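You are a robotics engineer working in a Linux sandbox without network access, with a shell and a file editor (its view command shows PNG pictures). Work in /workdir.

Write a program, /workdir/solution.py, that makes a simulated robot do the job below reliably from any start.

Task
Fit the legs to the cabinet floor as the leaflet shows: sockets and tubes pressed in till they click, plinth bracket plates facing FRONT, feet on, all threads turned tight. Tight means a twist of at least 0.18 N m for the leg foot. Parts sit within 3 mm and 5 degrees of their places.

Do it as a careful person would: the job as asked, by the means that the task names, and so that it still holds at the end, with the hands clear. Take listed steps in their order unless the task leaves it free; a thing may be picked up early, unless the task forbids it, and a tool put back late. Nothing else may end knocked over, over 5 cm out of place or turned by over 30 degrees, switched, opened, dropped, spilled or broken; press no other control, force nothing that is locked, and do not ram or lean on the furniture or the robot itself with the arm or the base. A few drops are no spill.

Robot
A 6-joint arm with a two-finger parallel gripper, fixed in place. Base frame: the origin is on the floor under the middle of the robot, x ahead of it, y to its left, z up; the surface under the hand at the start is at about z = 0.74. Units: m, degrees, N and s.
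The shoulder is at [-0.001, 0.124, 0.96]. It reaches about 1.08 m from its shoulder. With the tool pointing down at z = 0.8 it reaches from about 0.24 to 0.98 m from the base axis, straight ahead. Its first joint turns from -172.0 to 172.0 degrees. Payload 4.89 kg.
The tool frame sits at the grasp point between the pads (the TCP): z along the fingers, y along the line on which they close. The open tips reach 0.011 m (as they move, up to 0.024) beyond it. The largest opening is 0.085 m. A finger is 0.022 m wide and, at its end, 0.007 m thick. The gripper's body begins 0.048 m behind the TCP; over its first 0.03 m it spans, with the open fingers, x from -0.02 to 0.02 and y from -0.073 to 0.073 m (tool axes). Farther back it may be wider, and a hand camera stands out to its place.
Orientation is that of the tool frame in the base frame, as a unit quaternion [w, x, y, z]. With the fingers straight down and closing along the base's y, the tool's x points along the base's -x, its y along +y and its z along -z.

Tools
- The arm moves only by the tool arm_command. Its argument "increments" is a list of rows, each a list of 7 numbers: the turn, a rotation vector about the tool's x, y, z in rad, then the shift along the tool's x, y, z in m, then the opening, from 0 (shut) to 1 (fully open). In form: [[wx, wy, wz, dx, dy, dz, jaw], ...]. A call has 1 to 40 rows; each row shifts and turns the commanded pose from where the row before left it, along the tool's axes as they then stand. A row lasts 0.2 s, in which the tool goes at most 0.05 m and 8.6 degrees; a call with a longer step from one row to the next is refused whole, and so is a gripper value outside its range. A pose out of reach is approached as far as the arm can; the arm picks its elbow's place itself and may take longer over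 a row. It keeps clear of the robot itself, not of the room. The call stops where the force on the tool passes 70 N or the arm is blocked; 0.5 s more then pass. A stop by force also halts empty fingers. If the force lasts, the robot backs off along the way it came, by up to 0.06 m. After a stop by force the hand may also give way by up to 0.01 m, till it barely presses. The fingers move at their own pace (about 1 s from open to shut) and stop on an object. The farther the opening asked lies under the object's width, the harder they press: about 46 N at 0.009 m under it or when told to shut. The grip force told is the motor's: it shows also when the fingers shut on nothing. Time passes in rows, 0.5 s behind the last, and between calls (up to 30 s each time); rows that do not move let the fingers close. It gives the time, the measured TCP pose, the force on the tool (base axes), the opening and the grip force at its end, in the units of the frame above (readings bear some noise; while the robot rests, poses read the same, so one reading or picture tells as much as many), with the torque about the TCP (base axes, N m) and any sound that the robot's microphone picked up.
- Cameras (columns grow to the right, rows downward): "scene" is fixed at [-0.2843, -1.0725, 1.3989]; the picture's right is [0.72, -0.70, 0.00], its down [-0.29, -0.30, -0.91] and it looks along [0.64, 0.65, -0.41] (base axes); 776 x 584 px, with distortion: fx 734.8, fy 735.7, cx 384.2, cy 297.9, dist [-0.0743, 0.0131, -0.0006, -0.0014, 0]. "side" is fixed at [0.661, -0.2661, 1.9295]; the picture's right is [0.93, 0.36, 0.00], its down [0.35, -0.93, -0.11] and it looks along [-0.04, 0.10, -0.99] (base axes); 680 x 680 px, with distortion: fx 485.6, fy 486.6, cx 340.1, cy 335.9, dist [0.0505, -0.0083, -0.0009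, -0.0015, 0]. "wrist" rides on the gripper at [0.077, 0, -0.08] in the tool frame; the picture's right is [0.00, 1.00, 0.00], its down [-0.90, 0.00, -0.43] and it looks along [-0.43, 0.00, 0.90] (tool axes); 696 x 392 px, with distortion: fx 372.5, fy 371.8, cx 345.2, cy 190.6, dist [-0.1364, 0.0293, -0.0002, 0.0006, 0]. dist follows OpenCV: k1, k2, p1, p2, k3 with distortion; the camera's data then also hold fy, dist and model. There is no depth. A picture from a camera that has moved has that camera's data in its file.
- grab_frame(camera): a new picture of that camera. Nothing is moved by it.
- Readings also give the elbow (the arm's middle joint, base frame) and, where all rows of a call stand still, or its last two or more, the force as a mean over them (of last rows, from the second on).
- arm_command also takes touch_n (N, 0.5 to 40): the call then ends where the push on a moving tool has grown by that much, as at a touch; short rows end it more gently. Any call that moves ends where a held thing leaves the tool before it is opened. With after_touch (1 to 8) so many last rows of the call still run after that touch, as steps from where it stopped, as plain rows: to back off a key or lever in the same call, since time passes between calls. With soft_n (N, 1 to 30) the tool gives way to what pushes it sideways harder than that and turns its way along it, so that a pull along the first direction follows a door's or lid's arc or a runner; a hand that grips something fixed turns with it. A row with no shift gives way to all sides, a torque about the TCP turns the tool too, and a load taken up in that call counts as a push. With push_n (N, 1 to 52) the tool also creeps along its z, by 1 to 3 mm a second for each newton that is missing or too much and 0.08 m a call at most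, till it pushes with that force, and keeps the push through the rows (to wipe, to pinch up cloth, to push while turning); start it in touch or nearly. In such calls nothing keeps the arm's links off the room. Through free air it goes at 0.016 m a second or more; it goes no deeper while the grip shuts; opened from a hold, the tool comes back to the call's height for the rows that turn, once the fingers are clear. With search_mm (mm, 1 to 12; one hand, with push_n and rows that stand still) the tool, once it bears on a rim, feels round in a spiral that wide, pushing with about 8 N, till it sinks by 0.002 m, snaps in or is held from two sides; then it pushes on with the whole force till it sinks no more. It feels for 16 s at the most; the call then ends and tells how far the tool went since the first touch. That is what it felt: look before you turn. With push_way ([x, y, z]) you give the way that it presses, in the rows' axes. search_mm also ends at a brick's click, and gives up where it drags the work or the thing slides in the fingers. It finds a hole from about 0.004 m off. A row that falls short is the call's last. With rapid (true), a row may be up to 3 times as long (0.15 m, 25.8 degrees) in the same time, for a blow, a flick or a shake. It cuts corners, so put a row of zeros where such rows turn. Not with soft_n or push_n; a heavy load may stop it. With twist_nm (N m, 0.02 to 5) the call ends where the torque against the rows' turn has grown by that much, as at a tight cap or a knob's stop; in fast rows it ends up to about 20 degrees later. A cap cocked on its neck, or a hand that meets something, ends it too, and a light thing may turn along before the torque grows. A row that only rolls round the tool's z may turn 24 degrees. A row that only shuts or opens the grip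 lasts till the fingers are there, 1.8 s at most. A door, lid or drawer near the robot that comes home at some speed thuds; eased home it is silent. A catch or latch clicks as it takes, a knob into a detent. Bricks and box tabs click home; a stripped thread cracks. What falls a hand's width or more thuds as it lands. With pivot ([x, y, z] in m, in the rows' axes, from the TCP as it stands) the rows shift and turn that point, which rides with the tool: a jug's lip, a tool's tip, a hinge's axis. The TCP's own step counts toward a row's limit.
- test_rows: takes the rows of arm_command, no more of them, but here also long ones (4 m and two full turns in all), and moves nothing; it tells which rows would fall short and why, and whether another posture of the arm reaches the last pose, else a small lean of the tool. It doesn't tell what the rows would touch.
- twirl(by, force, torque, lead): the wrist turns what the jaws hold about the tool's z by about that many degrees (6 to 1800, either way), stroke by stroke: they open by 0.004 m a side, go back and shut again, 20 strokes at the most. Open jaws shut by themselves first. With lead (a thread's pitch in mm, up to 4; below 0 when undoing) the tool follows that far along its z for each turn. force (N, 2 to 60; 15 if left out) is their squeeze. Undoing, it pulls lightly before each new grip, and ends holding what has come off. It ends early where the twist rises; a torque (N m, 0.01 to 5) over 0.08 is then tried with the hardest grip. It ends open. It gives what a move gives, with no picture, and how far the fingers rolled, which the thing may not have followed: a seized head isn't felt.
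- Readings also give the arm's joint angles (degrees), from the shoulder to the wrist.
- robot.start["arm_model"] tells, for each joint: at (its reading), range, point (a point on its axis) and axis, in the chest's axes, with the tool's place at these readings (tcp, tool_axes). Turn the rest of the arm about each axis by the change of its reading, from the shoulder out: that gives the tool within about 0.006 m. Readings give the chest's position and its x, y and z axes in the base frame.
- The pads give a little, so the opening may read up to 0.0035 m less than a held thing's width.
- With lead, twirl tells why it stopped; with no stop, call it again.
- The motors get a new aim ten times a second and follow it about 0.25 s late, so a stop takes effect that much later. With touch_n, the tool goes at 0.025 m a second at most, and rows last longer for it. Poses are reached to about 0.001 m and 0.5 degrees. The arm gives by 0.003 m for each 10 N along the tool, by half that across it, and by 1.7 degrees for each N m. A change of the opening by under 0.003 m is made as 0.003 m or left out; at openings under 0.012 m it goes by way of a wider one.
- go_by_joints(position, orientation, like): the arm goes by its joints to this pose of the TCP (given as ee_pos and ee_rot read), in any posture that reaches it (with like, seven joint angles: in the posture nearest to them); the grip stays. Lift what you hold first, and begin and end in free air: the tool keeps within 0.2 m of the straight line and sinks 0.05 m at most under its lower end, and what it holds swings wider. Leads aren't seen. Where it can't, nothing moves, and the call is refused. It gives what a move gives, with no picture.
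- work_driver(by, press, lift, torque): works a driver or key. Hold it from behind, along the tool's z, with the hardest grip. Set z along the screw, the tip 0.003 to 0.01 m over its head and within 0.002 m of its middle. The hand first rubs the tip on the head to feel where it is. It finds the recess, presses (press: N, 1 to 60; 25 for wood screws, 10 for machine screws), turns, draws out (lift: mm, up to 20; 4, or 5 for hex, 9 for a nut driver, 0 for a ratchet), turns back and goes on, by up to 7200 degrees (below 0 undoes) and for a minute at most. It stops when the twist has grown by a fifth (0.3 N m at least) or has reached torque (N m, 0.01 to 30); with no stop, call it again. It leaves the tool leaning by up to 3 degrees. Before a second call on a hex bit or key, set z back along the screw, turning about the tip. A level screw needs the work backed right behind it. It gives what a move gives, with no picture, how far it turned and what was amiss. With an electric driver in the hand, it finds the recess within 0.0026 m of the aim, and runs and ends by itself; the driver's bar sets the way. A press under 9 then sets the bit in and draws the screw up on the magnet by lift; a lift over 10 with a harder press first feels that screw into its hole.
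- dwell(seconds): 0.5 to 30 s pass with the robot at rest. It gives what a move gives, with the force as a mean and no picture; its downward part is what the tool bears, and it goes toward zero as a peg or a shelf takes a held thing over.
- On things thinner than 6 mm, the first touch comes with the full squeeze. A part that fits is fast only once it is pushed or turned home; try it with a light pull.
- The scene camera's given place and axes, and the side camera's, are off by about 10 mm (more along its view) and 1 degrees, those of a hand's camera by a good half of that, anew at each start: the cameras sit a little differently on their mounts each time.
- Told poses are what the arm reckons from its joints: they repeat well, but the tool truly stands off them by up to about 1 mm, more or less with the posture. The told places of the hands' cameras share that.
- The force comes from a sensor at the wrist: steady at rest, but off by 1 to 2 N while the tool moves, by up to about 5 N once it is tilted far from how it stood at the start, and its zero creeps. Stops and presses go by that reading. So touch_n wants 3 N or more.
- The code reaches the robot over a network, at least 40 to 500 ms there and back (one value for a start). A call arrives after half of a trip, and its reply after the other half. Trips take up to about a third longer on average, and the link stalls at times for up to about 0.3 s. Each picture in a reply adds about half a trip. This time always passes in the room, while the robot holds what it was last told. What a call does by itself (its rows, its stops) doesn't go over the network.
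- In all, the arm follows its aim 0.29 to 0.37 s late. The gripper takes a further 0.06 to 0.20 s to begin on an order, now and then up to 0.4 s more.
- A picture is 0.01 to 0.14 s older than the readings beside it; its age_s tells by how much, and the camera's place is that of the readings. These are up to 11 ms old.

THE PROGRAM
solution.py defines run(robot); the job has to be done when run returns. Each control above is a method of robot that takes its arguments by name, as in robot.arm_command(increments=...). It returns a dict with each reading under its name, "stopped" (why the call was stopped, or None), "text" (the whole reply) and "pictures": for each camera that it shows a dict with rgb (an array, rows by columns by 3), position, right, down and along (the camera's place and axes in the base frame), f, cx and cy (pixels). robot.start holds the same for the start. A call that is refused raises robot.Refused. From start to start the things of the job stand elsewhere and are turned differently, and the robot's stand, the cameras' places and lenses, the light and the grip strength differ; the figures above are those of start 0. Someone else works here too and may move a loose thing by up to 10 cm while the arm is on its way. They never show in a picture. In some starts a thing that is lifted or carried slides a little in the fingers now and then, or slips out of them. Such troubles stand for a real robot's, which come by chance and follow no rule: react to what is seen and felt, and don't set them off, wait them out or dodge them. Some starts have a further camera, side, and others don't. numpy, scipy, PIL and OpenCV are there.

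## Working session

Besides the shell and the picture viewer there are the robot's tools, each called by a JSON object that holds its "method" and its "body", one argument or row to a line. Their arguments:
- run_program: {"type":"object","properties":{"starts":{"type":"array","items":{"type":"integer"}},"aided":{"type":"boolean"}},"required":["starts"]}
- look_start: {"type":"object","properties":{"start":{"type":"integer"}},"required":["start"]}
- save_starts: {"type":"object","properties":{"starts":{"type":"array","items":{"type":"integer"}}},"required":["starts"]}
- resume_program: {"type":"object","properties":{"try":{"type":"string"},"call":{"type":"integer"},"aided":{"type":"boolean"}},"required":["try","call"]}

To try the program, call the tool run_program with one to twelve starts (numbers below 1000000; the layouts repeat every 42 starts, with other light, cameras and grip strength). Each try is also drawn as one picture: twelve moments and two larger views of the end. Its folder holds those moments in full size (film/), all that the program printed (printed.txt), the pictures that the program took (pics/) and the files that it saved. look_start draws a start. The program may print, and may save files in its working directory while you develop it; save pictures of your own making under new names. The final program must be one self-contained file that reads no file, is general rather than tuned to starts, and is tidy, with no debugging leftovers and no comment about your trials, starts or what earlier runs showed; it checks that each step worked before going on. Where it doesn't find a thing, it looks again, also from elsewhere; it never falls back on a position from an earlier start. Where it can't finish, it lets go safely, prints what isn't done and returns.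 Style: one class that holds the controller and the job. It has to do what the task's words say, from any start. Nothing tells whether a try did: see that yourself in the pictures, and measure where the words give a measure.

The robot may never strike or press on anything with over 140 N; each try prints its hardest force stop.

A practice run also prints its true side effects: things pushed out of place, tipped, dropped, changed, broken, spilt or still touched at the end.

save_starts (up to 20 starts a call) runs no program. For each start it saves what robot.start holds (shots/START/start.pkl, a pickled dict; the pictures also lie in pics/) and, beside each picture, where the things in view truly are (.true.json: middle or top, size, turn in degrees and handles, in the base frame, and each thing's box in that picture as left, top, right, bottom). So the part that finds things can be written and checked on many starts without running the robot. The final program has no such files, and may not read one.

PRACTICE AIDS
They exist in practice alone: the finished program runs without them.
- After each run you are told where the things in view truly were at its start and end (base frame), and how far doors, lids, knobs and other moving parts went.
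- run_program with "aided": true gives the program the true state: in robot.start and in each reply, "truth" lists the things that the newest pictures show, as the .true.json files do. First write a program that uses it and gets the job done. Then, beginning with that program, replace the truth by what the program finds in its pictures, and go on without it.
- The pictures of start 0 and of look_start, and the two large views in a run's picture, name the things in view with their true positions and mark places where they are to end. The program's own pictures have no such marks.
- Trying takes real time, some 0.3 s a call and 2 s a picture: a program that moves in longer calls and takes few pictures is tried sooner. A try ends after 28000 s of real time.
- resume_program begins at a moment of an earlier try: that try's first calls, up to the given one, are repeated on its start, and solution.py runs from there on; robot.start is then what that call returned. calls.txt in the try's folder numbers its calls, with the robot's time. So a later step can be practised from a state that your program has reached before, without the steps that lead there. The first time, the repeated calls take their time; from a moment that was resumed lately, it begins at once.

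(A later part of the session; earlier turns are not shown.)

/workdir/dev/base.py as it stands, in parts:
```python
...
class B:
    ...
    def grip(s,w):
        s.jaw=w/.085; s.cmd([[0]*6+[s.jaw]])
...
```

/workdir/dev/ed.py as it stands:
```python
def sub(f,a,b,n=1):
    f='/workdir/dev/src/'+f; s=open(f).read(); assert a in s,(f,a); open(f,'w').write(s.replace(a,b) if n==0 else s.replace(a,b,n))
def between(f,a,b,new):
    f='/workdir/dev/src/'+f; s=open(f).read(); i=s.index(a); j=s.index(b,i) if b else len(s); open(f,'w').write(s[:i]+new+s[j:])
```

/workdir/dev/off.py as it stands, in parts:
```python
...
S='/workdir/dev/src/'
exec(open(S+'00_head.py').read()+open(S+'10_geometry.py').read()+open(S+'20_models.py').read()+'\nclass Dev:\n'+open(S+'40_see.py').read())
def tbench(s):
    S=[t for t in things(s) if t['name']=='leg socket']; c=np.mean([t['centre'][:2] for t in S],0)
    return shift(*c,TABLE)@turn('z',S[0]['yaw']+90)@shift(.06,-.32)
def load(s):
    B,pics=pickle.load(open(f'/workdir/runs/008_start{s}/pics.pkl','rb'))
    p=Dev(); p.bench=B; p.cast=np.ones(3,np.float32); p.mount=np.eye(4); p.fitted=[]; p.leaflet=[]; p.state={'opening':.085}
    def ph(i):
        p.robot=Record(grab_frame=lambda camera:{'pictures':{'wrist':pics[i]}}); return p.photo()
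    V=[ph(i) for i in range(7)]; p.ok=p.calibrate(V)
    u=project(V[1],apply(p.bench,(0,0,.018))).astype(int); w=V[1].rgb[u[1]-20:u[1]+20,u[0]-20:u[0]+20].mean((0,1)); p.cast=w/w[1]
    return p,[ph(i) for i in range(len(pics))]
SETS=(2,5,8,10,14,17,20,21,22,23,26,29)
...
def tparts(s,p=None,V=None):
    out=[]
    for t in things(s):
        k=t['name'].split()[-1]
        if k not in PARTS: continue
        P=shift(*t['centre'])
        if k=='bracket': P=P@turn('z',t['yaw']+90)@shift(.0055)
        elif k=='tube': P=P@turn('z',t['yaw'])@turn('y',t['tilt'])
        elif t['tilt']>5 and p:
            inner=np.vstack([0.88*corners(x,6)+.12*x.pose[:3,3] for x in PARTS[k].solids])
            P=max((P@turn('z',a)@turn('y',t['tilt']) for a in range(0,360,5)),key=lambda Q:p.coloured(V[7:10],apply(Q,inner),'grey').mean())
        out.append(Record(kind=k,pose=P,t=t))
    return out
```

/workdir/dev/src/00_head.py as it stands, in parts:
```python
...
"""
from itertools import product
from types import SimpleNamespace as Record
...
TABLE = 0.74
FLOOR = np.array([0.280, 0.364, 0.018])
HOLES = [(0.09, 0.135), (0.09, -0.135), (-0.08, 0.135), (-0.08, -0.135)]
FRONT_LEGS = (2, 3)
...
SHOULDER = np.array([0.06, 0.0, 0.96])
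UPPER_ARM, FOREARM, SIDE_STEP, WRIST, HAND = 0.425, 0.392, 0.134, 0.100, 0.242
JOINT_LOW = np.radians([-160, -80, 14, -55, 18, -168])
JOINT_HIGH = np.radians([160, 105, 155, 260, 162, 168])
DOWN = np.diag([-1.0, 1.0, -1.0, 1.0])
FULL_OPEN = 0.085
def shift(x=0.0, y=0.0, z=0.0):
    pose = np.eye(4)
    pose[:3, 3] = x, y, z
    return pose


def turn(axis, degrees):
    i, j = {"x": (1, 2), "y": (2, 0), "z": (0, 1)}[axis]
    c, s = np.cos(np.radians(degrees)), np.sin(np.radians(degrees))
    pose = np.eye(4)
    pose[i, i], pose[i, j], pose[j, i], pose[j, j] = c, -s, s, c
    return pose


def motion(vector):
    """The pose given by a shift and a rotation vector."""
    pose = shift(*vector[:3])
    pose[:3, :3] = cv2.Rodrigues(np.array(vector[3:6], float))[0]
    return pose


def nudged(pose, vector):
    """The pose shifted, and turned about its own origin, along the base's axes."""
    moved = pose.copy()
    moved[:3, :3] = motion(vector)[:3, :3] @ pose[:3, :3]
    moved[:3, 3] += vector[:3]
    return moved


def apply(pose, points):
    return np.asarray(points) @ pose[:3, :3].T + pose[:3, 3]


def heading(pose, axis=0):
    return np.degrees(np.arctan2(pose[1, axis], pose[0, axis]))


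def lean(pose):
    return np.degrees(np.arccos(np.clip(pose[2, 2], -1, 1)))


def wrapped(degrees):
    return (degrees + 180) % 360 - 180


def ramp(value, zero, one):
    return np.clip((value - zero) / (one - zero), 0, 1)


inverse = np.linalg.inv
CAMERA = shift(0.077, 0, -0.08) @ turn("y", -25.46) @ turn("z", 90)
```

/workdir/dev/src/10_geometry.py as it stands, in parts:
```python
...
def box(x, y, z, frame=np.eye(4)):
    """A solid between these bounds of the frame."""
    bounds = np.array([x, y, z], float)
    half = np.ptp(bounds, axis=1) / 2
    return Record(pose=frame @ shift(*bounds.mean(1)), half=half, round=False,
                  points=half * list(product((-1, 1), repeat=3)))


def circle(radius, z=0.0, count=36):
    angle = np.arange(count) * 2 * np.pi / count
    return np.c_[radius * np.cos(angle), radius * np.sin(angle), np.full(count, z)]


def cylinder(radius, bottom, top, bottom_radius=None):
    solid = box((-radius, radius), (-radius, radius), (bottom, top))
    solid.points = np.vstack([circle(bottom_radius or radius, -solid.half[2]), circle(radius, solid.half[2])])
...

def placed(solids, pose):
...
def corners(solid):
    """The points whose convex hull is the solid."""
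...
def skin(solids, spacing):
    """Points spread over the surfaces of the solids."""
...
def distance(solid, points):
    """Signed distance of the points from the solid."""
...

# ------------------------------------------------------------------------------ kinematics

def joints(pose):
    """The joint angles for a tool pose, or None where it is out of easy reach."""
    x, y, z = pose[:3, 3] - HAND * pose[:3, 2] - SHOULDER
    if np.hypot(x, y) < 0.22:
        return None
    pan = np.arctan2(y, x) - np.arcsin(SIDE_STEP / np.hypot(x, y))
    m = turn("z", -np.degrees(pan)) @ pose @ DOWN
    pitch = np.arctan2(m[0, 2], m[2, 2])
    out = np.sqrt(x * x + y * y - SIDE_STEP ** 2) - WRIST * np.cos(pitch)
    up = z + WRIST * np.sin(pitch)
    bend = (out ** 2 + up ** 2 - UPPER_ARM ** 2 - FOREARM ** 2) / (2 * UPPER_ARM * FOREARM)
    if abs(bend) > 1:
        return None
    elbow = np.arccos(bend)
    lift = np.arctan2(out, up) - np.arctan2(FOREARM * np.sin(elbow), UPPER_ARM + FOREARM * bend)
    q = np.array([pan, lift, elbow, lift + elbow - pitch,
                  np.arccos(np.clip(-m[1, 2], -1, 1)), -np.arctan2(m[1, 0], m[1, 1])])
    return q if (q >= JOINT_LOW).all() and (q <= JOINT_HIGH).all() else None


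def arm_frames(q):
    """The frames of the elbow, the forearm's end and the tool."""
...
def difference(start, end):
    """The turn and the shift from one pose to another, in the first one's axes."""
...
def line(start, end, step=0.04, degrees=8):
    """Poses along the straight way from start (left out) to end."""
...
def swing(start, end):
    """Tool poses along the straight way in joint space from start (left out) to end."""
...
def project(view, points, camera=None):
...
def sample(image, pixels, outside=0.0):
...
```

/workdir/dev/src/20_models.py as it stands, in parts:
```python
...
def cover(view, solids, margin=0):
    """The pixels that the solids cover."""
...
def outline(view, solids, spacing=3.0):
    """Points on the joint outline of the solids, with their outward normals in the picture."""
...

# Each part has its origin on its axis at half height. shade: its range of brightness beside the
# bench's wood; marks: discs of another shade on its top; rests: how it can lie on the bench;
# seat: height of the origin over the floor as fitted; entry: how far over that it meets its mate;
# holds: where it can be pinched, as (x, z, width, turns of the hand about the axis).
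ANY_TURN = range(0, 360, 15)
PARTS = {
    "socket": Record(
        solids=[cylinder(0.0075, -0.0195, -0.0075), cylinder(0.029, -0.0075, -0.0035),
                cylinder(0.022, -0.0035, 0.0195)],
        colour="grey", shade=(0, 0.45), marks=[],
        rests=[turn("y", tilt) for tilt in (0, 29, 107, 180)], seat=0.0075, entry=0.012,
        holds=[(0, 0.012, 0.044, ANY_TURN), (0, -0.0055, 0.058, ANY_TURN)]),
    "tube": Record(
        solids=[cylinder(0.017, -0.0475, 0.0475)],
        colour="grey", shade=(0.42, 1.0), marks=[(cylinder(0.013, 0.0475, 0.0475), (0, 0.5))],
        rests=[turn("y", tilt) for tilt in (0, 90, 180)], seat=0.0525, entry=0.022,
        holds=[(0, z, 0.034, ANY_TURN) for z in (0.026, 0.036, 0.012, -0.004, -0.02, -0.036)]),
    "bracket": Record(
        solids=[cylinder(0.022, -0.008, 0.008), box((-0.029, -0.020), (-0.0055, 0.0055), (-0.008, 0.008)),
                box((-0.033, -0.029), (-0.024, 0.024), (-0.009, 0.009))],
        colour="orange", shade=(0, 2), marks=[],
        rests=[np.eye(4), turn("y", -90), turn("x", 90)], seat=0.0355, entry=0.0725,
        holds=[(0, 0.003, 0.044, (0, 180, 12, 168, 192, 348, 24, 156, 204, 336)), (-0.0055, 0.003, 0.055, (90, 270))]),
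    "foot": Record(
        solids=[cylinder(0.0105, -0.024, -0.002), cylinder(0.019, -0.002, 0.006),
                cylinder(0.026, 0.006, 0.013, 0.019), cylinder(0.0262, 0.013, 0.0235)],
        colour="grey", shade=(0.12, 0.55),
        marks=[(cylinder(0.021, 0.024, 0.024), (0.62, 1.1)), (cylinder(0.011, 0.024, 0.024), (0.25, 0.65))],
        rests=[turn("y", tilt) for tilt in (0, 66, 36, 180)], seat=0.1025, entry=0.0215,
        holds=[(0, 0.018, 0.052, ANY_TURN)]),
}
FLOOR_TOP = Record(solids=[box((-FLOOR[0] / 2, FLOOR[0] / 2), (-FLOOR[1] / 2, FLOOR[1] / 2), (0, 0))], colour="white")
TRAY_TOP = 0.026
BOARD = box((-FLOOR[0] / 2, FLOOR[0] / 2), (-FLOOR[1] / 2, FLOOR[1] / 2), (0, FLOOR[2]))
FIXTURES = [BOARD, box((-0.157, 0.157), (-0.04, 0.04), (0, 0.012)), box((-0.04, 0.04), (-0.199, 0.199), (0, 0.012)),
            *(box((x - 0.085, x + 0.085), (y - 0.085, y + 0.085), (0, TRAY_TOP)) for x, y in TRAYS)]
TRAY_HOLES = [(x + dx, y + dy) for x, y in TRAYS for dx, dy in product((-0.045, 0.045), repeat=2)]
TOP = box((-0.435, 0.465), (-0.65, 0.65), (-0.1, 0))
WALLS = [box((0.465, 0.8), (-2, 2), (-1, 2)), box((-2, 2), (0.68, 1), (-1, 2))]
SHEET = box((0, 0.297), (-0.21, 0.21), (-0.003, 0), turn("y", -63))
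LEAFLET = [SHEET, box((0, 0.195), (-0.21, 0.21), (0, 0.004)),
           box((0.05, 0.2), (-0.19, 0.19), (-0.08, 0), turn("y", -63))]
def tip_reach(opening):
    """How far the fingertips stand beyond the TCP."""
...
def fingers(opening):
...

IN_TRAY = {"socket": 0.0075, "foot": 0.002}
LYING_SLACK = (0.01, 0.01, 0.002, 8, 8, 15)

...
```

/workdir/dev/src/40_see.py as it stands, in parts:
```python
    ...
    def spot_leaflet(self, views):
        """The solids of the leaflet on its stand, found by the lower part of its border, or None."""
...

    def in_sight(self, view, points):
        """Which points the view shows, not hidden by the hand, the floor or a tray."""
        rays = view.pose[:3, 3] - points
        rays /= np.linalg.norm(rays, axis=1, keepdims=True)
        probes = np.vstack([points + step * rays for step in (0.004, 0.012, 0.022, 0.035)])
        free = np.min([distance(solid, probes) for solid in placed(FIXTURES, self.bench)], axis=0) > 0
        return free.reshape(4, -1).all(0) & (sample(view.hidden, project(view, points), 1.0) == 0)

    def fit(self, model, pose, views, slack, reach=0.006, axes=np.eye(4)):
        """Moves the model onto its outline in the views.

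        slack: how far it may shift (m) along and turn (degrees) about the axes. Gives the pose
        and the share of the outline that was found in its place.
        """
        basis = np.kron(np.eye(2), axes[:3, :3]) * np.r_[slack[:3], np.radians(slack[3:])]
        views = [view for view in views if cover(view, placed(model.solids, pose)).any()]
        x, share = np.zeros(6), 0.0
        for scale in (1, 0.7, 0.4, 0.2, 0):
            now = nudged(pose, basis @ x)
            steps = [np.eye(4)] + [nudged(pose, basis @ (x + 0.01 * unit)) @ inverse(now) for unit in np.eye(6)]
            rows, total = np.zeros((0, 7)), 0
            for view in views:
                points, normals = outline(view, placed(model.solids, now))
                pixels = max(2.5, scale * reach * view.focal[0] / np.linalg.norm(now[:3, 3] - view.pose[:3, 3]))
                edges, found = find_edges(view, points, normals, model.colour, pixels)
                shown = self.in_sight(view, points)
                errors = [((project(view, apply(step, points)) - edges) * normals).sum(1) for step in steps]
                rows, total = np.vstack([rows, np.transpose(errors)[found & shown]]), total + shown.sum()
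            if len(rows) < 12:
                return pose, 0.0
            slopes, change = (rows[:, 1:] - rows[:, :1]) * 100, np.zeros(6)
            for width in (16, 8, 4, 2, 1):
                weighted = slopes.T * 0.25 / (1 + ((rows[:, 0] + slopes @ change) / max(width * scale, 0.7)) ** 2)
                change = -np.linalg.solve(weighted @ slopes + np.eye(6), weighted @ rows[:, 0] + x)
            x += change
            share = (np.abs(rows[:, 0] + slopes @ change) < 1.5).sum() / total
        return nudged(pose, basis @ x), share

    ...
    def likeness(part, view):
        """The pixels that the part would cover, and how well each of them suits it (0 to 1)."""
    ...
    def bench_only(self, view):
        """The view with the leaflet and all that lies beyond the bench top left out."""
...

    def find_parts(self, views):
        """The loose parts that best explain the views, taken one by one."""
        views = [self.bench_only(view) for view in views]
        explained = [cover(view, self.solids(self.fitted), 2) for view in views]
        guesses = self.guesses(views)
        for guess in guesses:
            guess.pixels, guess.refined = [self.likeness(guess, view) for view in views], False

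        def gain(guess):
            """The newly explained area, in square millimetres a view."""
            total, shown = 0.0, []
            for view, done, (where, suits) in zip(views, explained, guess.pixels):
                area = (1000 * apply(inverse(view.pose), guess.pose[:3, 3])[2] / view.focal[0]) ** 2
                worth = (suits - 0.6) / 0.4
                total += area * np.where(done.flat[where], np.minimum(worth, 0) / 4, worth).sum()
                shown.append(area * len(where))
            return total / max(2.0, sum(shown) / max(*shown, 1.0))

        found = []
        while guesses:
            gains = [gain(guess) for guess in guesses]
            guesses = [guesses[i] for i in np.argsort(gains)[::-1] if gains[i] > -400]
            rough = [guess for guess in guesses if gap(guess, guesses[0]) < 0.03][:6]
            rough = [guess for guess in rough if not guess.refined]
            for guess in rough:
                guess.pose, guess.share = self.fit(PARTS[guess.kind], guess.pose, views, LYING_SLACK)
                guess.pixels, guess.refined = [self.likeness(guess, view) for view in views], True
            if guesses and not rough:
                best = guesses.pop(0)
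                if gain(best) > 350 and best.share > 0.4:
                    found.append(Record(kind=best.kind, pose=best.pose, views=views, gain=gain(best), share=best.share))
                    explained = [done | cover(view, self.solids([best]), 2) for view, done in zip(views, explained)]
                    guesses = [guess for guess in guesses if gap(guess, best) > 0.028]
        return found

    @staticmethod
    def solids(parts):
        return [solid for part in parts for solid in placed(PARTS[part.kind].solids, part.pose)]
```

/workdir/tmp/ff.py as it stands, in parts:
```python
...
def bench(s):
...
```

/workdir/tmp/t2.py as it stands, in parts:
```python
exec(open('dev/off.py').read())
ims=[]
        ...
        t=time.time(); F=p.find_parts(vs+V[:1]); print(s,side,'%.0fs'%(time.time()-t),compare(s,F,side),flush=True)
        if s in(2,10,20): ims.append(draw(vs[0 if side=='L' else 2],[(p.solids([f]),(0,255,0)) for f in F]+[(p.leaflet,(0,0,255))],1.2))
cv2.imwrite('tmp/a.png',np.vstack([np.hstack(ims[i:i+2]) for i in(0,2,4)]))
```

```bash
cd /workdir; python3 - <<'E'
exec(open('dev/ed.py').read())
sub('00_head.py','from itertools import product','from functools import lru_cache\nfrom itertools import product')
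sub('00_head.py','''JOINT_LOW = np.radians([-160, -80, 14, -55, 18, -168])
JOINT_HIGH = np.radians([160, 105, 155, 260, 162, 168])''','''JOINT_LOW = np.radians([-165, -85, 8, -60, 14, -173])
JOINT_HIGH = np.radians([165, 110, 158, 265, 166, 173])''')
sub('00_head.py','''inverse = np''','''def levelled(pose):
    """The pose of a round part, turned about its axis so that its y lies level."""
    return shift(*pose[:3, 3]) @ turn("z", heading(pose, 2)) @ turn("y", lean(pose))


inverse = np''')
sub('10_geometry.py','''def joints(pose):
    """The joint angles for a tool pose, or None where it is out of easy reach."""''','''def joints(pose, spare=0.0):
    """The joint angles for a tool pose, or None where they come nearer to their ends than spare."""''')
sub('10_geometry.py','(q >= JOINT_LOW).all() and (q <= JOINT_HIGH).all()','(q >= JOINT_LOW + spare).all() and (q <= JOINT_HIGH - spare).all()')
sub('10_geometry.py','''# ------------------------------------------------------------------------------ kinematics''','''def gathered(solids):
    """The solids with their bounding boxes."""
    bounds = np.array([(corners(solid).min(0), corners(solid).max(0)) for solid in solids])
    return Record(solids=solids, low=bounds[:, 0], high=bounds[:, 1])


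def balls(points, radius):
    return np.c_[points, np.full(len(points), radius)]


def clearance(things, body, pose=np.eye(4), enough=0.025):
    """How far a body made of balls stays from the gathered things."""
    points, radii = apply(pose, body[:, :3]), body[:, 3]
    reach = radii.max() + enough
    near = ((things.low < points.max(0) + reach) & (things.high > points.min(0) - reach)).all(1)
    return min([enough] + [(distance(things.solids[i], points) - radii).min() for i in np.flatnonzero(near)])


# ------------------------------------------------------------------------------ kinematics''')
between('20_models.py','IN_TRAY =',None,'''@lru_cache(maxsize=None)
def finger_balls(opening):
    palm = box((-0.02, 0.02), (-0.035, 0.035), (-0.06, -0.045))
    return balls(skin(fingers(opening) + [palm], 0.006), 0)


HAND_BALLS = balls(skin([
    cylinder(0.039, -0.16, -0.085), box((-0.02, 0.02), (-0.066, 0.066), (-0.105, -0.062)),
    box((0.03, 0.102), (-0.025, 0.025), (-0.14, -0.085)), box((-0.057, -0.03), (-0.017, 0.017), (-0.132, -0.085))
], 0.014), 0.005)


def arm_balls(q):
    elbow, wrist, tool = arm_frames(q)
    return balls(np.vstack([apply(frame, np.linspace(start, end, 8)) for frame, start, end in (
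        (elbow, (0, 0, 0), (0, 0, FOREARM)), (wrist, (0, -0.03, 0), (0, SIDE_STEP, 0)),
        (wrist, (-0.03, SIDE_STEP, 0), (WRIST, SIDE_STEP, 0)), (tool, (0, 0, -HAND - 0.03), (0, 0, -0.18)))]), 0.06)


@lru_cache(maxsize=None)
def grips(kind):
    """The ways to pinch a part: tool poses in its frame, their widths and how awkward they are."""
    found = []
    for rank, (x, z, width, yaws) in enumerate(PARTS[kind].holds):
        for tilt, (depth, cost) in product(range(-170, 181, 10), ((0.012, 0), (0.008, 0.3), (0.004, 1.2))):
            pose = DOWN @ turn("y", tilt) @ shift(z=depth - tip_reach(width))
            found += [(shift(x, 0, z) @ turn("z", yaw) @ pose, width, cost + 0.1 * rank) for yaw in yaws]
    return [np.array(column) for column in zip(*found)]


def resting_height(kind, pose):
    """How far the part's origin lies over its lowest point."""
    return pose[2, 3] - min(corners(solid)[:, 2].min() for solid in placed(PARTS[kind].solids, pose))


def solids_of(parts):
    return [solid for part in parts for solid in placed(PARTS[part.kind].solids, part.pose)]


def gap(one, other):
    return np.linalg.norm(one[:3, 3] - other[:3, 3])


def twist(one, other):
    return np.degrees(np.linalg.norm(difference(one, other)[0]))
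''')
sub('20_models.py','TRAY_TOP = 0.026','''LYING_SLACK = (0.01, 0.01, 0.001, 8, 8, 15)
IN_TRAY = {"socket": 0.0075, "foot": 0.002}
TRAY_TOP = 0.026''')
between('40_see.py','    def find_parts',None,'''    def find_parts(self, views):
        """The loose parts that best explain the views, taken one by one."""
        views = [self.bench_only(view) for view in views]
        explained = [cover(view, solids_of(self.fitted), 2) for view in views]
        guesses = self.guesses(views)
        for guess in guesses:
            guess.pixels, guess.share = [self.likeness(guess, view) for view in views], None

        def gain(guess):
            """The newly explained area, in square millimetres a view, less for a poor outline."""
            total, shown = 0.0, []
            for view, done, (where, suits) in zip(views, explained, guess.pixels):
                area = (1000 * apply(inverse(view.pose), guess.pose[:3, 3])[2] / view.focal[0]) ** 2
                worth = (suits - 0.6) / 0.4
                total += area * np.where(done.flat[where], np.minimum(worth, 0) / 4, worth).sum()
                shown.append(area * len(where))
            return total / max(1.5, sum(shown) / max(*shown, 1.0)) * (1 if guess.share is None else guess.share ** 2)

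        found = []
        while guesses:
            gains = [gain(guess) for guess in guesses]
            guesses = [guesses[i] for i in np.argsort(gains)[::-1] if gains[i] > -200]
            rough = [guess for guess in guesses if gap(guess.pose, guesses[0].pose) < 0.035][:10]
            rough = [guess for guess in rough if guess.share is None]
            for guess in rough:
                guess.pose, guess.share = self.fit(PARTS[guess.kind], guess.pose, views, LYING_SLACK)
                guess.pixels = [self.likeness(guess, view) for view in views]
            if guesses and not rough:
                best = guesses.pop(0)
                if gain(best) > 300 and best.share > 0.5:
                    found.append(Record(kind=best.kind, pose=best.pose, views=views, misses=0, gain=gain(best), share=best.share))
                    explained = [done | cover(view, solids_of([best]), 2) for view, done in zip(views, explained)]
                    guesses = [guess for guess in guesses if gap(guess.pose, best.pose) > 0.028]
        for part in found:
            if part.kind == "tube" and 45 < lean(part.pose) < 135 and self.ring_lead(part.pose, views) < 0:
                part.pose = part.pose @ turn("y", 180)
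        return found

    @staticmethod
    def ring_lead(pose, views):
        """How much plainer the two rings show at the tube's top than at its other end."""
        lead, rim = 0.0, circle(0.017, 0, 72)
        for view in views:
            eye = apply(inverse(pose), view.pose[:3, 3])
            facing = rim[rim[:, :2] @ eye[:2] > 0.012 * np.hypot(*eye[:2])]
            bands = np.outer([1, -1], np.arange(0.031, 0.0455, 0.0004))[..., None, None] * [0, 0, 1] + facing
            pixels = project(view, apply(pose, bands))
            if sample(view.hidden, pixels, 1.0).max() == 0:
                shade = np.log(sample(view.shade, pixels).mean(2) + 0.05)
                level = np.minimum(np.maximum.accumulate(shade, 1), np.maximum.accumulate(shade[:, ::-1], 1)[:, ::-1])
                lead += (level - shade).mean(1) @ [1, -1]
        return lead

    def shows(self, view, part):
        """How well the view agrees with the part lying where it is thought to, or None if hidden."""
        where, suits = self.likeness(part, view)
        nearer = [other for other in self.loose + self.fitted
                  if gap(other.pose, view.pose) < gap(part.pose, view.pose) - 0.001]
        suits = suits[~cover(view, solids_of(nearer) + self.leaflet).flat[where]]
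        return suits.mean() if len(suits) * (gap(view.pose, part.pose) / view.focal[0]) ** 2 > 0.0006 else None
''')
open('dev/src/30_move.py','w').write('''

class LegFitter:
    """The controller and the job. A step that goes wrong raises RuntimeError and is tried anew."""

    def __init__(self, robot):
        self.robot, self.state = robot, robot.start
        self.jaw, self.heard = FULL_OPEN, ""
        self.cast, self.mount = np.ones(3, np.float32), np.eye(4)
        self.bench = self.floor = None
        self.leaflet, self.loose, self.fitted = [], [], []
        self.held = None

    # ------------------------------------------------------------------------------ moving

    @property
    def tool(self):
        w, x, y, z = self.state["ee_rot"]
        return motion([*self.state["ee_pos"], *Rotation.from_quat([x, y, z, w]).as_rotvec()])

    def command(self, rows, **options):
        """Runs the rows and tells whether they ran to their end."""
        rows = [[*map(float, row), float(self.jaw / FULL_OPEN)] for row in rows]
        self.state = self.robot.arm_command(increments=rows, **options)
        self.heard += str(self.state.get("heard", ""))
        if self.held and self.state["opening"] < self.held.width - 0.007:
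            raise RuntimeError(f"the {self.held.kind} slipped out of the grip")
        return not self.state["stopped"]

    def follow(self, poses, **options):
        """Takes the tool through the poses and tells whether it got through."""
        way = [self.tool]
        for pose in poses:
            way += line(way[-1], pose, 0.049, 8.5)
        rows = [np.concatenate(difference(start, end)) for start, end in zip(way, way[1:])]
        return all(self.command(rows[first:first + 40], **options) for first in range(0, len(rows), 40))

    def move(self, pose, step=0.02, within=0.003):
        """Goes straight to the pose through free air, and corrects what is left over."""
        for _ in range(3):
            if gap(self.tool, pose) < within and twist(self.tool, pose) < 500 * within:
                return
            self.follow(line(self.tool, pose, step))
        if gap(self.tool, pose) > 0.005 or twist(self.tool, pose) > 3:
            raise RuntimeError("the arm did not reach its aim")

    def feel(self, pose, force=5):
        """Goes slowly toward the pose and tells whether the hand met something."""
        return not self.follow(line(self.tool, pose, 0.004), touch_n=force)

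    def set_jaw(self, opening):
        if abs(min(opening, FULL_OPEN) - self.jaw) > 0.001:
            self.jaw = min(opening, FULL_OPEN)
            self.command(np.zeros((1, 6)))

    def obstacles(self, but=None):
        parts = [part for part in self.loose + self.fitted if part is not but]
        return placed(FIXTURES + WALLS, self.bench) + self.leaflet + solids_of(parts)

    def surroundings(self):
        return gathered(self.obstacles() + placed([TOP], self.bench))

    @staticmethod
    def room(things, tips, poses, spare=0.0):
        """The least clearance of arm, hand and tips over the poses; -1 if one is out of reach."""
        angles = [joints(pose, spare) for pose in poses]
        if any(q is None for q in angles) or np.abs(np.diff(angles, axis=0)).max(initial=0) > 2:
            return -1.0
        least = 1.0
        for pose, q in zip(poses, angles):
            least = min(least, clearance(things, tips, pose))
            if least < -0.004:
                break
            least = min(least, clearance(things, HAND_BALLS, pose), clearance(things, arm_balls(q)))
        return least

    def route(self, goal):
        """A clear way to the goal, up, across and down, or None."""
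        things, tips = self.surroundings(), finger_balls(round(self.state["opening"], 3))
        if self.held:
            tips = np.vstack([tips, balls(skin(solids_of([self.held]), 0.008), 0)])

        def climb(pose, level):
            rise = max(0, level - apply(pose, tips[:, :3])[:, 2].min())
            inward = (SHOULDER - pose[:3, 3])[:2] / np.hypot(*(SHOULDER - pose[:3, 3])[:2])
            needed = min(self.room(things, tips, [pose]), 0.008) - 0.002
            for pull in np.arange(0, 0.2, 0.02):
                way = line(pose, shift(*pull * inward, rise) @ pose, 0.025)
                if joints(way[-1], 0.04) is not None and self.room(things, tips, way) > max(needed, -0.004):
                    return way
            return None

        for level in TABLE + np.array([0.12, 0.16, 0.2, 0.25, 0.31, 0.38]):
            up, down = climb(self.tool, level), climb(goal, level)
            if up and down:
                across = swing(joints(up[-1]), joints(down[-1]))
                if self.room(things, tips, across) > 0.015:
                    return up + across + down[-2::-1] + [goal]
        return None

    def travel(self, goal):
        for _ in range(2):
            way = self.route(goal)
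            if way is None:
                raise RuntimeError("there is no clear way for the arm")
            if self.follow(way):
                return self.move(goal)
        raise RuntimeError("the arm was stopped on its way")
''')
open('dev/src/50_plan.py','w').write('''
    # ---------------------------------------------------------------------------- planning

    def seat(self, kind, leg):
        return self.floor @ shift(*HOLES[leg], PARTS[kind].seat)

    def grasps(self, part, aim, admit):
        """The best grasp of the part, or None.

        aim: how the part is to stand afterward. admit(grip, width) gives the further cost of a
        grip, or None where it is of no use.
        """
        poses, widths, costs = grips(part.kind)
        start = part.pose if part.kind == "bracket" else levelled(part.pose)
        tools = start @ poses
        tilts = np.degrees(np.arccos(-np.array([tools[:, 2, 2], (aim @ poses)[:, 2, 2]]).clip(-1, 1)))
        costs = costs + ((tilts / 45) ** 2).sum(0) + (tools[:, 2, 1] / 0.4) ** 2 + 100 * (tilts.max(0) > 66)
        around = gathered(self.obstacles(part))
        own = gathered(placed([TOP], self.bench) + solids_of([part]))
        best = Record(cost=50)
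        for index in np.argsort(costs):
            tool, width = tools[index], widths[index]
            if costs[index] >= best.cost:
                break
            q, shut = joints(tool, 0.07), finger_balls(width + 0.004)
            if q is None or clearance(own, shut, tool) < 0.0012:
                continue
            if self.room(around, shut, [tool, shift(z=LIFT) @ tool], 0.07) < 0.001:
                continue
            way = [tool @ shift(z=-back) for back in (0, 0.01, 0.025, 0.045, STAND_OFF)]
            free, opening = max((min(play, self.room(around, finger_balls(width + 2 * play), way, 0.07)), width + 2 * play)
                                for play in (0.009, 0.0055, 0.003))
            cost = costs[index] + 4 * ramp(free, 0.009, 0) ** 2 + 0.03 * abs(q[5]) + ramp(q[2], 0.6, 0.1)
            if free < 0.001 or cost >= best.cost:
                continue
            if min(clearance(own, finger_balls(opening), pose) for pose in way) > 0.001:
                further = admit(poses[index], width)
                if further is not None and cost + further < best.cost:
                    best = Record(part=part, grip=inverse(part.pose) @ tool, width=width, opening=opening,
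                                  cost=cost + further, free=free)
        return best if best.cost < 50 else None

    def setting(self, kind, grip, width, place, things):
        """The best pose of the part at the place, turned about the upright, and its cost; or None."""
        tips, options = finger_balls(width + RELEASE), []
        for yaw in range(0, 360, 10):
            pose = nudged(place, [0, 0, 0, 0, 0, np.radians(yaw)])
            q = joints(pose @ grip, 0.12)
            if q is not None:
                strain = 0.03 * abs(q[5]) + 0.1 * abs(q[2] - 1.5) + 0.1 * abs(q[4] - 1.57)
                options.append((strain + (0.6 + abs(wrapped(yaw)) / 200) * (kind == "bracket" and yaw > 0), pose))
        best = Record(cost=50)
        for cost, pose in sorted(options, key=lambda option: option[0]):
            if cost >= best.cost - 0.3:
                break
            tool = pose @ grip
            way = [tool, tool @ shift(z=-0.025), tool @ shift(z=-0.05), shift(z=PARTS[kind].entry + HOVER) @ tool]
            if self.room(things, tips, way, 0.12) > 0.002:
                cost += 2 * ramp(self.room(things, HAND_BALLS, [tool]), 0.015, 0)
                best = min(best, Record(cost=cost, pose=pose), key=lambda option: option.cost)
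        return best if best.cost < 50 else None

    def plan_move(self, part, place):
        """The best grasp that takes the part to the place in one go, or None."""
        things, known = gathered(self.obstacles(part) + placed([TOP], self.bench)), {}

        def admit(grip, width):
            alike = tuple(grip[2 if lean(place) < 1 and part.kind != "bracket" else slice(3)].round(4).flat)
            if alike not in known:
                known[alike] = self.setting(part.kind, grip, width, place, things)
            return known[alike] and known[alike].cost

        return self.grasps(part, place, admit)

    def free_spot(self):
        """A clear place on the bench within easy reach."""
        spots = apply(self.bench, np.mgrid[-0.34:0.3:0.02, -0.54:0.55:0.02, :1].reshape(3, -1).T)
        free = np.min([distance(solid, spots + [0, 0, 0.01]) for solid in self.obstacles()], axis=0)
        away = np.abs(np.hypot(*(spots - SHOULDER).T[:2]) - 0.58)
        return shift(*spots[np.argmax(np.minimum(free, 0.13) - 0.2 * away)])

    def plan_relay(self, part):
        """A grasp that lays the part on a free spot, no less upright than it is, or None."""
        for rest in sorted(PARTS[part.kind].relays, key=lean):
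            grasp = self.plan_move(part, self.free_spot() @ shift(z=resting_height(part.kind, rest)) @ rest)
            if grasp:
                return grasp
        return None
''')
sub('20_models.py','LYING_SLACK =','STAND_OFF, LIFT, HOVER, RELEASE = 0.075, 0.03, 0.025, 0.01\nLYING_SLACK =')
sub('20_models.py','seat=0.0075,','relays=[turn("y", 29), turn("y", 107)], seat=0.0075,')
sub('20_models.py','seat=0.0525,','relays=[np.eye(4), turn("y", 90)], seat=0.0525,')
sub('20_models.py','seat=0.0355,','relays=[np.eye(4)], seat=0.0355,')
sub('20_models.py','seat=0.1025,','relays=[np.eye(4), turn("y", 66), turn("y", 80)], seat=0.1025,')
s=open('dev/off.py').read()
s=s.replace("open(S+'00_head.py').read()+open(S+'10_geometry.py').read()+open(S+'20_models.py').read()+'\\nclass Dev:\\n'+open(S+'40_see.py').read()","''.join(open(f).read() for f in sorted(__import__('glob').glob(S+'[0-7]*.py')))").replace("p=Dev()","p=LegFitter(Record(start={}))").replace('p.solids(','solids_of(')
open('dev/off.py','w').write(s)
E
sed -i 's/p.solids(/solids_of(/' tmp/t2.py
cat > tmp/t4.py <<'E'
exec(open('dev/off.py').read())
rng=np.random.default_rng(0)
for s in map(int,sys.argv[1:]):
    p=LegFitter(Record(start={})); p.bench=tbench(s); p.floor=p.bench@shift(z=.018)
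    p.leaflet=placed(LEAFLET,p.bench@shift(.21,-.03))
    if s in SETS:
        q,V=load(s); p.leaflet=q.spot_leaflet(V[:5]+V[7:13]); p.loose=tparts(s,q,V)
    else:
        p.loose=tparts(s)
        for f in p.loose:
            if f.kind=='foot' and f.t['tilt']>5: f.pose[2,3]=.764
    o=[]; t0=time.time()
    for kind in PARTS:
        for leg in (FRONT_LEGS if kind=='bracket' else range(4)):
            place=p.seat(kind,leg)@shift(z=.006*(kind=='bracket'))
            G=[(p.plan_move(f,place),f) for f in p.loose if f.kind==kind]
            if not G: o.append('none'); continue
            g,f=min(G,key=lambda x:x[0].cost if x[0] else 99); tag=''
            if not g: g=p.plan_relay(f); tag='RELAY'
            if not g: o.append('FAIL %s r%.2f'%(kind,np.hypot(*(f.pose[:2,3]-SHOULDER[:2]))))
            elif g.cost>1.2 or tag: o.append('%s%s%d c%.1f t%d/%d f%d'%(tag,kind[0],lean(f.pose),g.cost,180-lean(f.pose@g.grip),180-lean(g.grip),g.free*1e3))
            p.loose=[x for x in p.loose if x is not f]; p.fitted.append(Record(kind=kind,pose=p.seat(kind,leg)))
    print(s,'%ds'%(time.time()-t0),' | '.join(o),flush=True)
E
export OMP_NUM_THREADS=1 OPENBLAS_NUM_THREADS=1; (python3 tmp/t4.py $(seq 0 14) > tmp/o1 2>&1 & python3 tmp/t4.py $(seq 15 29) > tmp/o2 2>&1; wait); cat tmp/o1 tmp/o2
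```

```text
0 5s f0 c1.3 t30/30 f8
1 4s t90 c2.3 t30/59 f9 | t90 c2.3 t30/59 f9
2 5s t90 c2.3 t30/59 f9 | t91 c2.5 t50/40 f9
3 8s 
4 11s t90 c2.3 t30/59 f9
5 10s t90 c4.1 t33/59 f9 | t90 c3.3 t30/59 f5
6 11s t90 c2.6 t40/50 f9
7 12s t90 c2.3 t30/59 f9 | t90 c2.3 t30/59 f9
Traceback (most recent call last):
  File "/workdir/tmp/t4.py", line 7, in <module>
    q,V=load(s); p.leaflet=q.spot_leaflet(V[:5]+V[7:13]); p.loose=tparts(s,q,V)
                                                                  ~~~~~~^^^^^^^
  File "<string>", line 44, in tparts
TypeError: corners() takes 1 positional argument but 2 were given
15 7s t90 c2.6 t30/59 f9 | t90 c2.3 t30/59 f9
16 10s FAIL bracket r0.87
17 8s RELAYt90 c6.9 t33/59 f2 | FAIL tube r1.02
18 10s t90 c4.1 t33/59 f9 | t90 c4.1 t30/59 f3 | b0 c1.4 t0/0 f9
19 10s 
Traceback (most recent call last):
  File "/workdir/tmp/t4.py", line 7, in <module>
    q,V=load(s); p.leaflet=q.spot_leaflet(V[:5]+V[7:13]); p.loose=tparts(s,q,V)
                                                                  ~~~~~~^^^^^^^
  File "<string>", line 44, in tparts
TypeError: corners() takes 1 positional argument but 2 were given
```

```bash
cd /workdir; ls -la dev/src; sed -i 's/0.88\*corners(x,6)+.12\*x.pose\[:3,3\]/apply(x.pose,.88*x.points[::6])/' dev/off.py
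export OMP_NUM_THREADS=1 OPENBLAS_NUM_THREADS=1; (python3 tmp/t4.py $(seq 8 14) > tmp/o1 2>&1 & python3 tmp/t4.py $(seq 20 29) > tmp/o2 2>&1; wait); cat tmp/o1 tmp/o2
python3 - <<'E'
exec(open('dev/off.py').read())
for s in (16,17):
    B=tbench(s)
    for f in tparts(s):
        if f.kind==('bracket' if s==16 else 'tube') or (s==16 and f.kind=='foot'):
            Q=inverse(B)@f.pose; d=f.pose[:2,3]-SHOULDER[:2]
            print(s,f.kind,Q[:3,3].round(3),'hd',round(heading(Q,0 if f.kind=='bracket' else 2)),f.t['tilt'],'r %.3f'%np.hypot(*d),'radial',round(np.degrees(np.arctan2(d[1],d[0]))-heading(B)))
E
```

```text
total 64
drwxr-xr-x 2 agent agent  4096 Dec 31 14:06 .
drwxr-xr-x 3 agent agent  4096 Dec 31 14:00 ..
-rw-r--r-- 1 agent agent  2505 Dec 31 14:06 00_head.py
-rw-r--r-- 1 agent agent  6313 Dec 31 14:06 10_geometry.py
-rw-r--r-- 1 agent agent  8744 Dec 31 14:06 20_models.py
-rw-r--r-- 1 agent agent  4982 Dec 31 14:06 30_move.py
-rw-r--r-- 1 agent agent 16029 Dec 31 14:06 40_see.py
-rw-r--r-- 1 agent agent  4838 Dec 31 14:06 50_plan.py
8 9s t90 c2.6 t30/59 f8 | b0 c1.4 t0/0 f9
9 10s 
10 11s t0 c1.8 t40/40 f9
11 12s RELAYt90 c0.0 t0/89 f9 | b0 c1.4 t0/0 f9 | f0 c1.4 t19/19 f6
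12 13s t90 c2.3 t30/59 f9 | b0 c1.4 t0/0 f9 | f0 c1.3 t19/19 f5
13 5s RELAYt90 c0.3 t0/89 f9 | RELAYt90 c0.0 t0/89 f9
14 5s t90 c2.3 t30/59 f9 | t90 c2.3 t30/59 f9 | b0 c1.9 t19/19 f9 | f66 c1.9 t20/50 f9
20 15s t90 c2.3 t30/59 f9 | t90 c3.2 t30/59 f5 | FAIL foot r0.60
21 6s RELAYt90 c0.6 t19/110 f9 | f66 c1.9 t20/50 f8
22 7s t90 c2.3 t30/59 f9 | t90 c2.3 t30/59 f9 | t90 c2.3 t30/59 f9 | b0 c1.6 t0/0 f4
23 10s t90 c2.4 t30/59 f9 | t90 c2.5 t30/59 f8 | t90 c2.6 t30/59 f9 | t90 c2.7 t30/59 f9 | b0 c1.4 t10/10 f9 | f66 c1.6 t16/50 f9
24 6s t90 c2.3 t30/59 f9 | t90 c4.7 t33/59 f6
25 8s t90 c4.5 t33/59 f6 | FAIL tube r0.97
26 11s t90 c2.3 t30/59 f9 | RELAYt90 c4.5 t33/59 f9 | f66 c3.0 t20/50 f5
27 7s RELAYt90 c1.2 t19/110 f9
28 15s t90 c4.4 t30/59 f3 | RELAYt90 c0.3 t10/99 f9 | b0 c1.4 t0/0 f9
29 9s t90 c4.1 t33/59 f9 | b0 c1.8 t19/19 f9 | f0 c2.2 t40/40 f9
16 foot [-0.194 -0.403  0.024] hd 0 0 r 0.571 radial -33
16 foot [-0.015 -0.275  0.028] hd 0 0 r 0.682 radial -16
16 foot [-0.272 -0.2    0.024] hd 0 0 r 0.414 radial -15
16 foot [-0.222 -0.033  0.024] hd 0 0 r 0.455 radial 8
16 bracket [ 0.193 -0.202  0.009] hd 60 0 r 0.872 radial -7
16 bracket [ 0.221 -0.331  0.009] hd 47 0 r 0.925 radial -15
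17 tube [0.072 0.266 0.017] hd 70 90 r 0.852 radial 21
17 tube [0.06  0.376 0.047] hd 0 0 r 0.887 radial 28
17 tube [0.165 0.25  0.047] hd 0 0 r 0.934 radial 18
17 tube [0.21  0.361 0.017] hd -57 90 r 1.016 radial 23
```

```bash
cd /workdir; python3 - <<'E'
exec(open('dev/ed.py').read())
sub('00_head.py','def wrapped(','''def unit(vector):
    return vector / np.linalg.norm(vector, axis=-1, keepdims=True)


def inward(point):
    """The level direction from the point to the arm's first axis."""
    return unit((SHOULDER - point) * [1, 1, 0])


def wrapped(''')
sub('00_head.py','def apply(','''def swivelled(pose, degrees):
    """The pose turned about the upright through its origin."""
    return nudged(pose, [0, 0, 0, 0, 0, np.radians(degrees)])


def apply(''')
between('20_models.py','# Each part has','FLOOR_TOP =','''# Each part has its origin on its axis at half height.
#   shade: its range of brightness beside the bench's wood; marks: discs of other shades on its top
#   rests: how it can lie on the bench; relays: how it may be put down for a new grip
#   seat: height of its origin over the floor as fitted
#   entry, loose: how far over the seat it meets its mate, and where it is let go
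#   holds: where it can be pinched, as (frame, width, turns of the hand about the frame's z, cost)
ANY_TURN = tuple(range(0, 360, 15))
PARTS = {
    "socket": Record(
        solids=[cylinder(0.0075, -0.0195, -0.0075), cylinder(0.029, -0.0075, -0.0035),
                cylinder(0.022, -0.0035, 0.0195)],
        colour="grey", shade=(0, 0.45), marks=[],
        rests=[turn("y", tilt) for tilt in (0, 29, 107, 180)], relays=[turn("y", 29), turn("y", 107)],
        top=0.0195, seat=0.0075, entry=0.012, loose=0.002,
        holds=[(shift(z=0.012), 0.044, ANY_TURN, 0), (shift(z=-0.0055), 0.058, ANY_TURN, 1)]),
    "tube": Record(
        solids=[cylinder(0.017, -0.0475, 0.0475)],
        colour="grey", shade=(0.42, 1.0), marks=[(cylinder(0.013, 0.0475, 0.0475), (0, 0.5))],
        rests=[turn("y", tilt) for tilt in (0, 90, 180)], relays=[turn("y", 0), turn("y", 90)],
        top=0.0475, seat=0.0525, entry=0.022, loose=0.002,
        holds=[(shift(z=z), 0.034, ANY_TURN, 8 * abs(z - 0.022)) for z in (0.034, 0.022, 0.01, -0.004, -0.02, -0.034)]),
    "bracket": Record(
        solids=[cylinder(0.022, -0.008, 0.008), box((-0.029, -0.020), (-0.0055, 0.0055), (-0.008, 0.008)),
                box((-0.033, -0.029), (-0.024, 0.024), (-0.009, 0.009))],
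        colour="orange", shade=(0, 2), marks=[],
        rests=[turn("y", 0), turn("y", -90), turn("x", 90)], relays=[turn("y", 0)],
        top=0.008, seat=0.0355, entry=0.0725, loose=0.008,
        holds=[(shift(z=0.003), 0.044, (0, 180), 0), (shift(z=0.003), 0.044, (12, 168, 192, 348), 0.2),
               (shift(z=0.003), 0.044, (24, 156, 204, 336), 0.6), (shift(-0.0055, 0, 0.003), 0.055, (90, 270), 0.3)]),
    "foot": Record(
        solids=[cylinder(0.0105, -0.024, -0.002), cylinder(0.019, -0.002, 0.006),
                cylinder(0.026, 0.006, 0.013, 0.019), cylinder(0.0262, 0.013, 0.0235)],
        colour="grey", shade=(0.12, 0.55),
        marks=[(cylinder(0.021, 0.024, 0.024), (0.62, 1.1)), (cylinder(0.011, 0.024, 0.024), (0.25, 0.65))],
        rests=[turn("y", tilt) for tilt in (0, 66, 36, 180)], relays=[turn("y", tilt) for tilt in (0, 66, 80)],
        top=0.024, seat=0.1025, entry=0.0215, loose=0.0145,
        holds=[(shift(z=0.018), 0.052, ANY_TURN, 0), (shift(z=-0.016), 0.021, ANY_TURN, 2),
               (shift(-0.004) @ turn("x", 90), 0.048, (0, 180), 1)]),
}
''')
sub('30_move.py','''            inward = (SHOULDER - pose[:3, 3])[:2] / np.hypot(*(SHOULDER - pose[:3, 3])[:2])
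''','')
sub('30_move.py','shift(*pull * inward, rise)','shift(*pull * inward(pose[:3, 3])[:2], rise)')
sub('30_move.py','''        for level in TABLE''','''        direct = line(self.tool, goal, 0.01, 5)
        if len(direct) < 6 and self.room(things, tips, direct) > 0.003:
            return direct
        for level in TABLE''')
sub('30_move.py','if self.follow(way):','if self.follow(way + [goal]):')
sub('30_move.py','self.follow(line(self.tool, pose, step))','self.follow(line(self.tool, pose, step) + [pose])')
sub('30_move.py','''        self.held = None
''','''        self.held, self.offered, self.unsure = None, set(), False
''')
between('40_see.py','    def in_sight','    def fit(','''    @staticmethod
    def in_sight(view, points, solids):
        """Which points the view shows, hidden neither by the hand nor by solids just before them."""
        probes = np.vstack([points + step * unit(view.pose[:3, 3] - points) for step in (0.004, 0.012, 0.022, 0.035)])
        free = np.min([distance(solid, probes) for solid in solids], axis=0) > 0
        return free.reshape(4, -1).all(0) & (sample(view.hidden, project(view, points), 1.0) == 0)

''')
sub('40_see.py','''        x, share = np.zeros(6), 0.0
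''','''        screens = placed(FIXTURES, self.bench) + solids_of(
            [part for part in self.fitted if PARTS[part.kind] is not model and gap(part.pose, pose) < 0.13])
        x, share = np.zeros(6), 0.0
''')
sub('40_see.py','self.in_sight(view, points)','self.in_sight(view, points, screens)')
sub('40_see.py','0.01 * unit)) @ inverse(now) for unit in','0.01 * axis)) @ inverse(now) for axis in')
sub('40_see.py','''    @staticmethod
    def likeness''','''    def locate(self, part, views):
        """The part's pose, flat on its support if the views allow that, and the outline's share."""
        model = PARTS[part.kind]
        pose, share = self.fit(model, part.pose, views, LYING_SLACK)
        rest = max(model.rests, key=lambda rest: rest[2, :3] @ pose[2, :3])
        righting = np.cross(pose[:3, :3] @ rest[2, :3], [0, 0, 1])
        levels = TABLE + np.r_[resting_height(part.kind, rest) + np.array([0, FLOOR[2], TRAY_TOP]),
                               IN_TRAY.get(part.kind, 1) + TRAY_TOP] - pose[2, 3]
        rise = levels[np.abs(levels).argmin()]
        if np.linalg.norm(righting) < 0.2 and abs(rise) < 0.005:
            flat = self.fit(model, nudged(pose, [0, 0, rise, *righting]), views, FLAT_SLACK, 0.004)
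            if flat[1] > share - 0.2:
                return flat
        return pose, share

    @staticmethod
    def likeness''')
sub('40_see.py','''        for part in found:
            if part.kind''','''        for part in found:
            part.pose = self.locate(part, views)[0]
            if part.kind''')
sub('20_models.py','IN_TRAY =','FLAT_SLACK = (0.005, 0.005, 0.0002, 0.05, 0.05, 10)\nIN_TRAY =')
between('20_models.py','    for rank, (x, z, width','    return [np.array(col','''    for frame, width, yaws, cost in PARTS[kind].holds:
        for tilt, (depth, more) in product(range(-170, 181, 10), ((0.012, 0), (0.008, 0.3), (0.004, 1.5))):
            pose = DOWN @ turn("y", tilt) @ shift(z=depth - tip_reach(width))
            found += [(frame @ turn("z", yaw) @ pose, width, cost + more) for yaw in yaws]
''')
between('50_plan.py','    def grasps(','    def setting(','''    def best_grasp(self, part, aim, admit, skew=0):
        """The best grasp of the part, or None.

        aim: how the part is to stand afterward. admit(grip, width) gives the further cost of a
        grip, or None where it is of no use. skew: how far the closing jaws are to swivel the part.
        """
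        poses, widths, costs = grips(part.kind)
        start = swivelled(part.pose if part.kind == "bracket" else levelled(part.pose), skew)
        tools = start @ poses
        tilts = np.degrees(np.arccos(-np.array([tools[:, 2, 2], (aim @ poses)[:, 2, 2]]).clip(-1, 1)))
        costs = costs + ((tilts / 45) ** 2).sum(0) + (tools[:, 2, 1] / 0.4) ** 2 + 100 * (tilts.max(0) > 66)
        around, top = gathered(self.obstacles(part)), gathered(placed([TOP], self.bench))
        lying, gripped = (gathered(placed(PARTS[part.kind].solids, pose)) for pose in (part.pose, start))
        best = Record(cost=50)
        for index in np.argsort(costs):
            tool, width = tools[index], widths[index]
            if costs[index] >= best.cost:
                break
            q, shut = joints(tool, 0.07), finger_balls(width + 0.004)
            if q is None or min(clearance(top, shut, tool) - 0.0005, clearance(gripped, shut, tool)) < 0.0012:
                continue
            if self.room(around, shut, [tool, shift(z=LIFT * (part not in self.fitted)) @ tool], 0.07) < 0.001:
                continue
            way = [tool @ shift(z=-back) for back in (0, 0.01, 0.025, 0.045, STAND_OFF)]
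            free, play = max((min(play, self.room(around, finger_balls(width + 2 * play), way, 0.07)), play)
                             for play in ((0.025,) if skew else (0.009, 0.0055, 0.003)))
            cost = (costs[index] + 4 * ramp(free, 0.009, 0) ** 2 + 0.03 * abs(q[5]) + ramp(q[2], 0.6, 0.1)
                    + 2 * ramp(clearance(top, shut, tool), 0.004, 0.001))
            tips = finger_balls(width + 2 * play)
            if free < 0.001 or cost >= best.cost or min(self.room(solids, tips, way) for solids in (lying, top)) < 0.001:
                continue
            further = admit(poses[index], width)
            if further is not None and cost + further < best.cost:
                best = Record(part=part, grip=poses[index], reach=inverse(part.pose) @ tool, width=width,
                              opening=width + 2 * play, cost=cost + further, free=free)
        return best if best.cost < 50 else None

''')
sub('50_plan.py','(part not in self.fitted)','(part.leg is None)')
sub('40_see.py','views=views, misses=0,','views=views, misses=0, leg=None,')
sub('50_plan.py','nudged(place, [0, 0, 0, 0, 0, np.radians(yaw)])','swivelled(place, yaw)')
sub('50_plan.py','def plan_move(self, part, place):','def plan_move(self, part, place, skew=0):')
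sub('50_plan.py','self.grasps(part, place, admit)','self.best_grasp(part, place, admit, skew)')
between('50_plan.py','    def free_spot',None,'''    def lay_bys(self, kind):
        """The poses in which a part may be put down on a clear spot within easy reach."""
        spots = apply(self.bench, np.mgrid[-0.34:0.3:0.02, -0.54:0.55:0.02, :1].reshape(3, -1).T)
        free = np.min([distance(solid, spots + [0, 0, 0.01]) for solid in self.obstacles()], axis=0)
        away = np.abs(np.hypot(*(spots - SHOULDER).T[:2]) - 0.58)
        spot = shift(*spots[np.argmax(np.minimum(free, 0.13) - 0.2 * away)])
        return [spot @ shift(z=resting_height(kind, rest)) @ rest for rest in PARTS[kind].relays]

    def plan_fetch(self, kind, place):
        """The best grasp of a loose part of the kind, for the place or else for a lay-by; or None."""
        parts, best = [part for part in self.loose if part.kind == kind], Record(cost=50)
        ways = [(0, place, 0)] + [(4 + lean(pose) / 60, pose, 0) for pose in self.lay_bys(kind)]
        if kind == "tube":
            ways += [(cost + abs(skew) / 10, pose, skew) for cost, pose, _ in ways for skew in (20, -20, 40, -40)]
        for (cost, pose, skew), part in product(sorted(ways, key=lambda way: way[0]), parts):
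            cost += 2 * part.misses
            grasp = cost < best.cost and (not skew or 60 < lean(part.pose) < 120) and self.plan_move(part, pose, skew)
            if grasp and grasp.cost + cost < best.cost:
                best, grasp.cost = grasp, grasp.cost + cost
        return best if best.cost < 50 else None
''')
s=open('dev/off.py').read().replace("Record(kind=k,pose=P,t=t)","Record(kind=k,pose=P,t=t,misses=0,leg=None)"); open('dev/off.py','w').write(s)
s=open('tmp/t4.py').read(); i=s.index("            place="); j=s.index("            p.loose=[x")
s=s[:i]+'''            g=p.plan_fetch(kind,p.seat(kind,leg)@shift(z=PARTS[kind].loose))
            if not g: o.append('FAIL '+kind); continue
            f=g.part
            if g.cost>3: o.append('%s%d c%.1f t%d/%d f%d o%d'%(kind[0],lean(f.pose),g.cost,180-lean(f.pose@g.reach),180-lean(g.grip),g.free*1e3,g.opening*1e3))
'''+s[j:]; open('tmp/t4.py','w').write(s.replace("shift(.21,-.03)","shift(.21,.02 if s==16 else -.03)"))
E
export OMP_NUM_THREADS=1 OPENBLAS_NUM_THREADS=1; (python3 tmp/t4.py 5 11 13 16 17 18 > tmp/o1 2>&1 & python3 tmp/t4.py 20 21 24 25 26 27 28 29 > tmp/o2 2>&1; wait); cat tmp/o1 tmp/o2
```

```text
5 19s t90 c4.7 t30/59 f8 o84 | t90 c3.5 t30/59 f5 o45
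11 12s t90 c5.5 t0/89 f9 o52
13 12s t90 c5.5 t0/89 f9 o52 | t90 c5.5 t0/89 f9 o52
16 15s 
17 16s t90 c5.6 t0/89 f9 o52 | t90 c9.9 t33/59 f23 o84
18 16s t90 c4.2 t40/50 f3 o40 | t90 c4.7 t30/59 f25 o84
20 24s t90 c3.3 t40/50 f5 o45 | FAIL foot
21 11s t90 c6.3 t10/99 f9 o52
24 14s t90 c5.7 t0/89 f9 o52
25 16s t90 c5.6 t0/89 f9 o52 | t90 c12.5 t17/99 f8 o84
26 22s t90 c5.6 t0/89 f9 o52
27 11s t90 c6.9 t19/110 f9 o52
28 24s t90 c4.5 t30/59 f3 o45 | t90 c5.9 t10/99 f9 o52
29 14s t90 c4.8 t30/59 f18 o84
```

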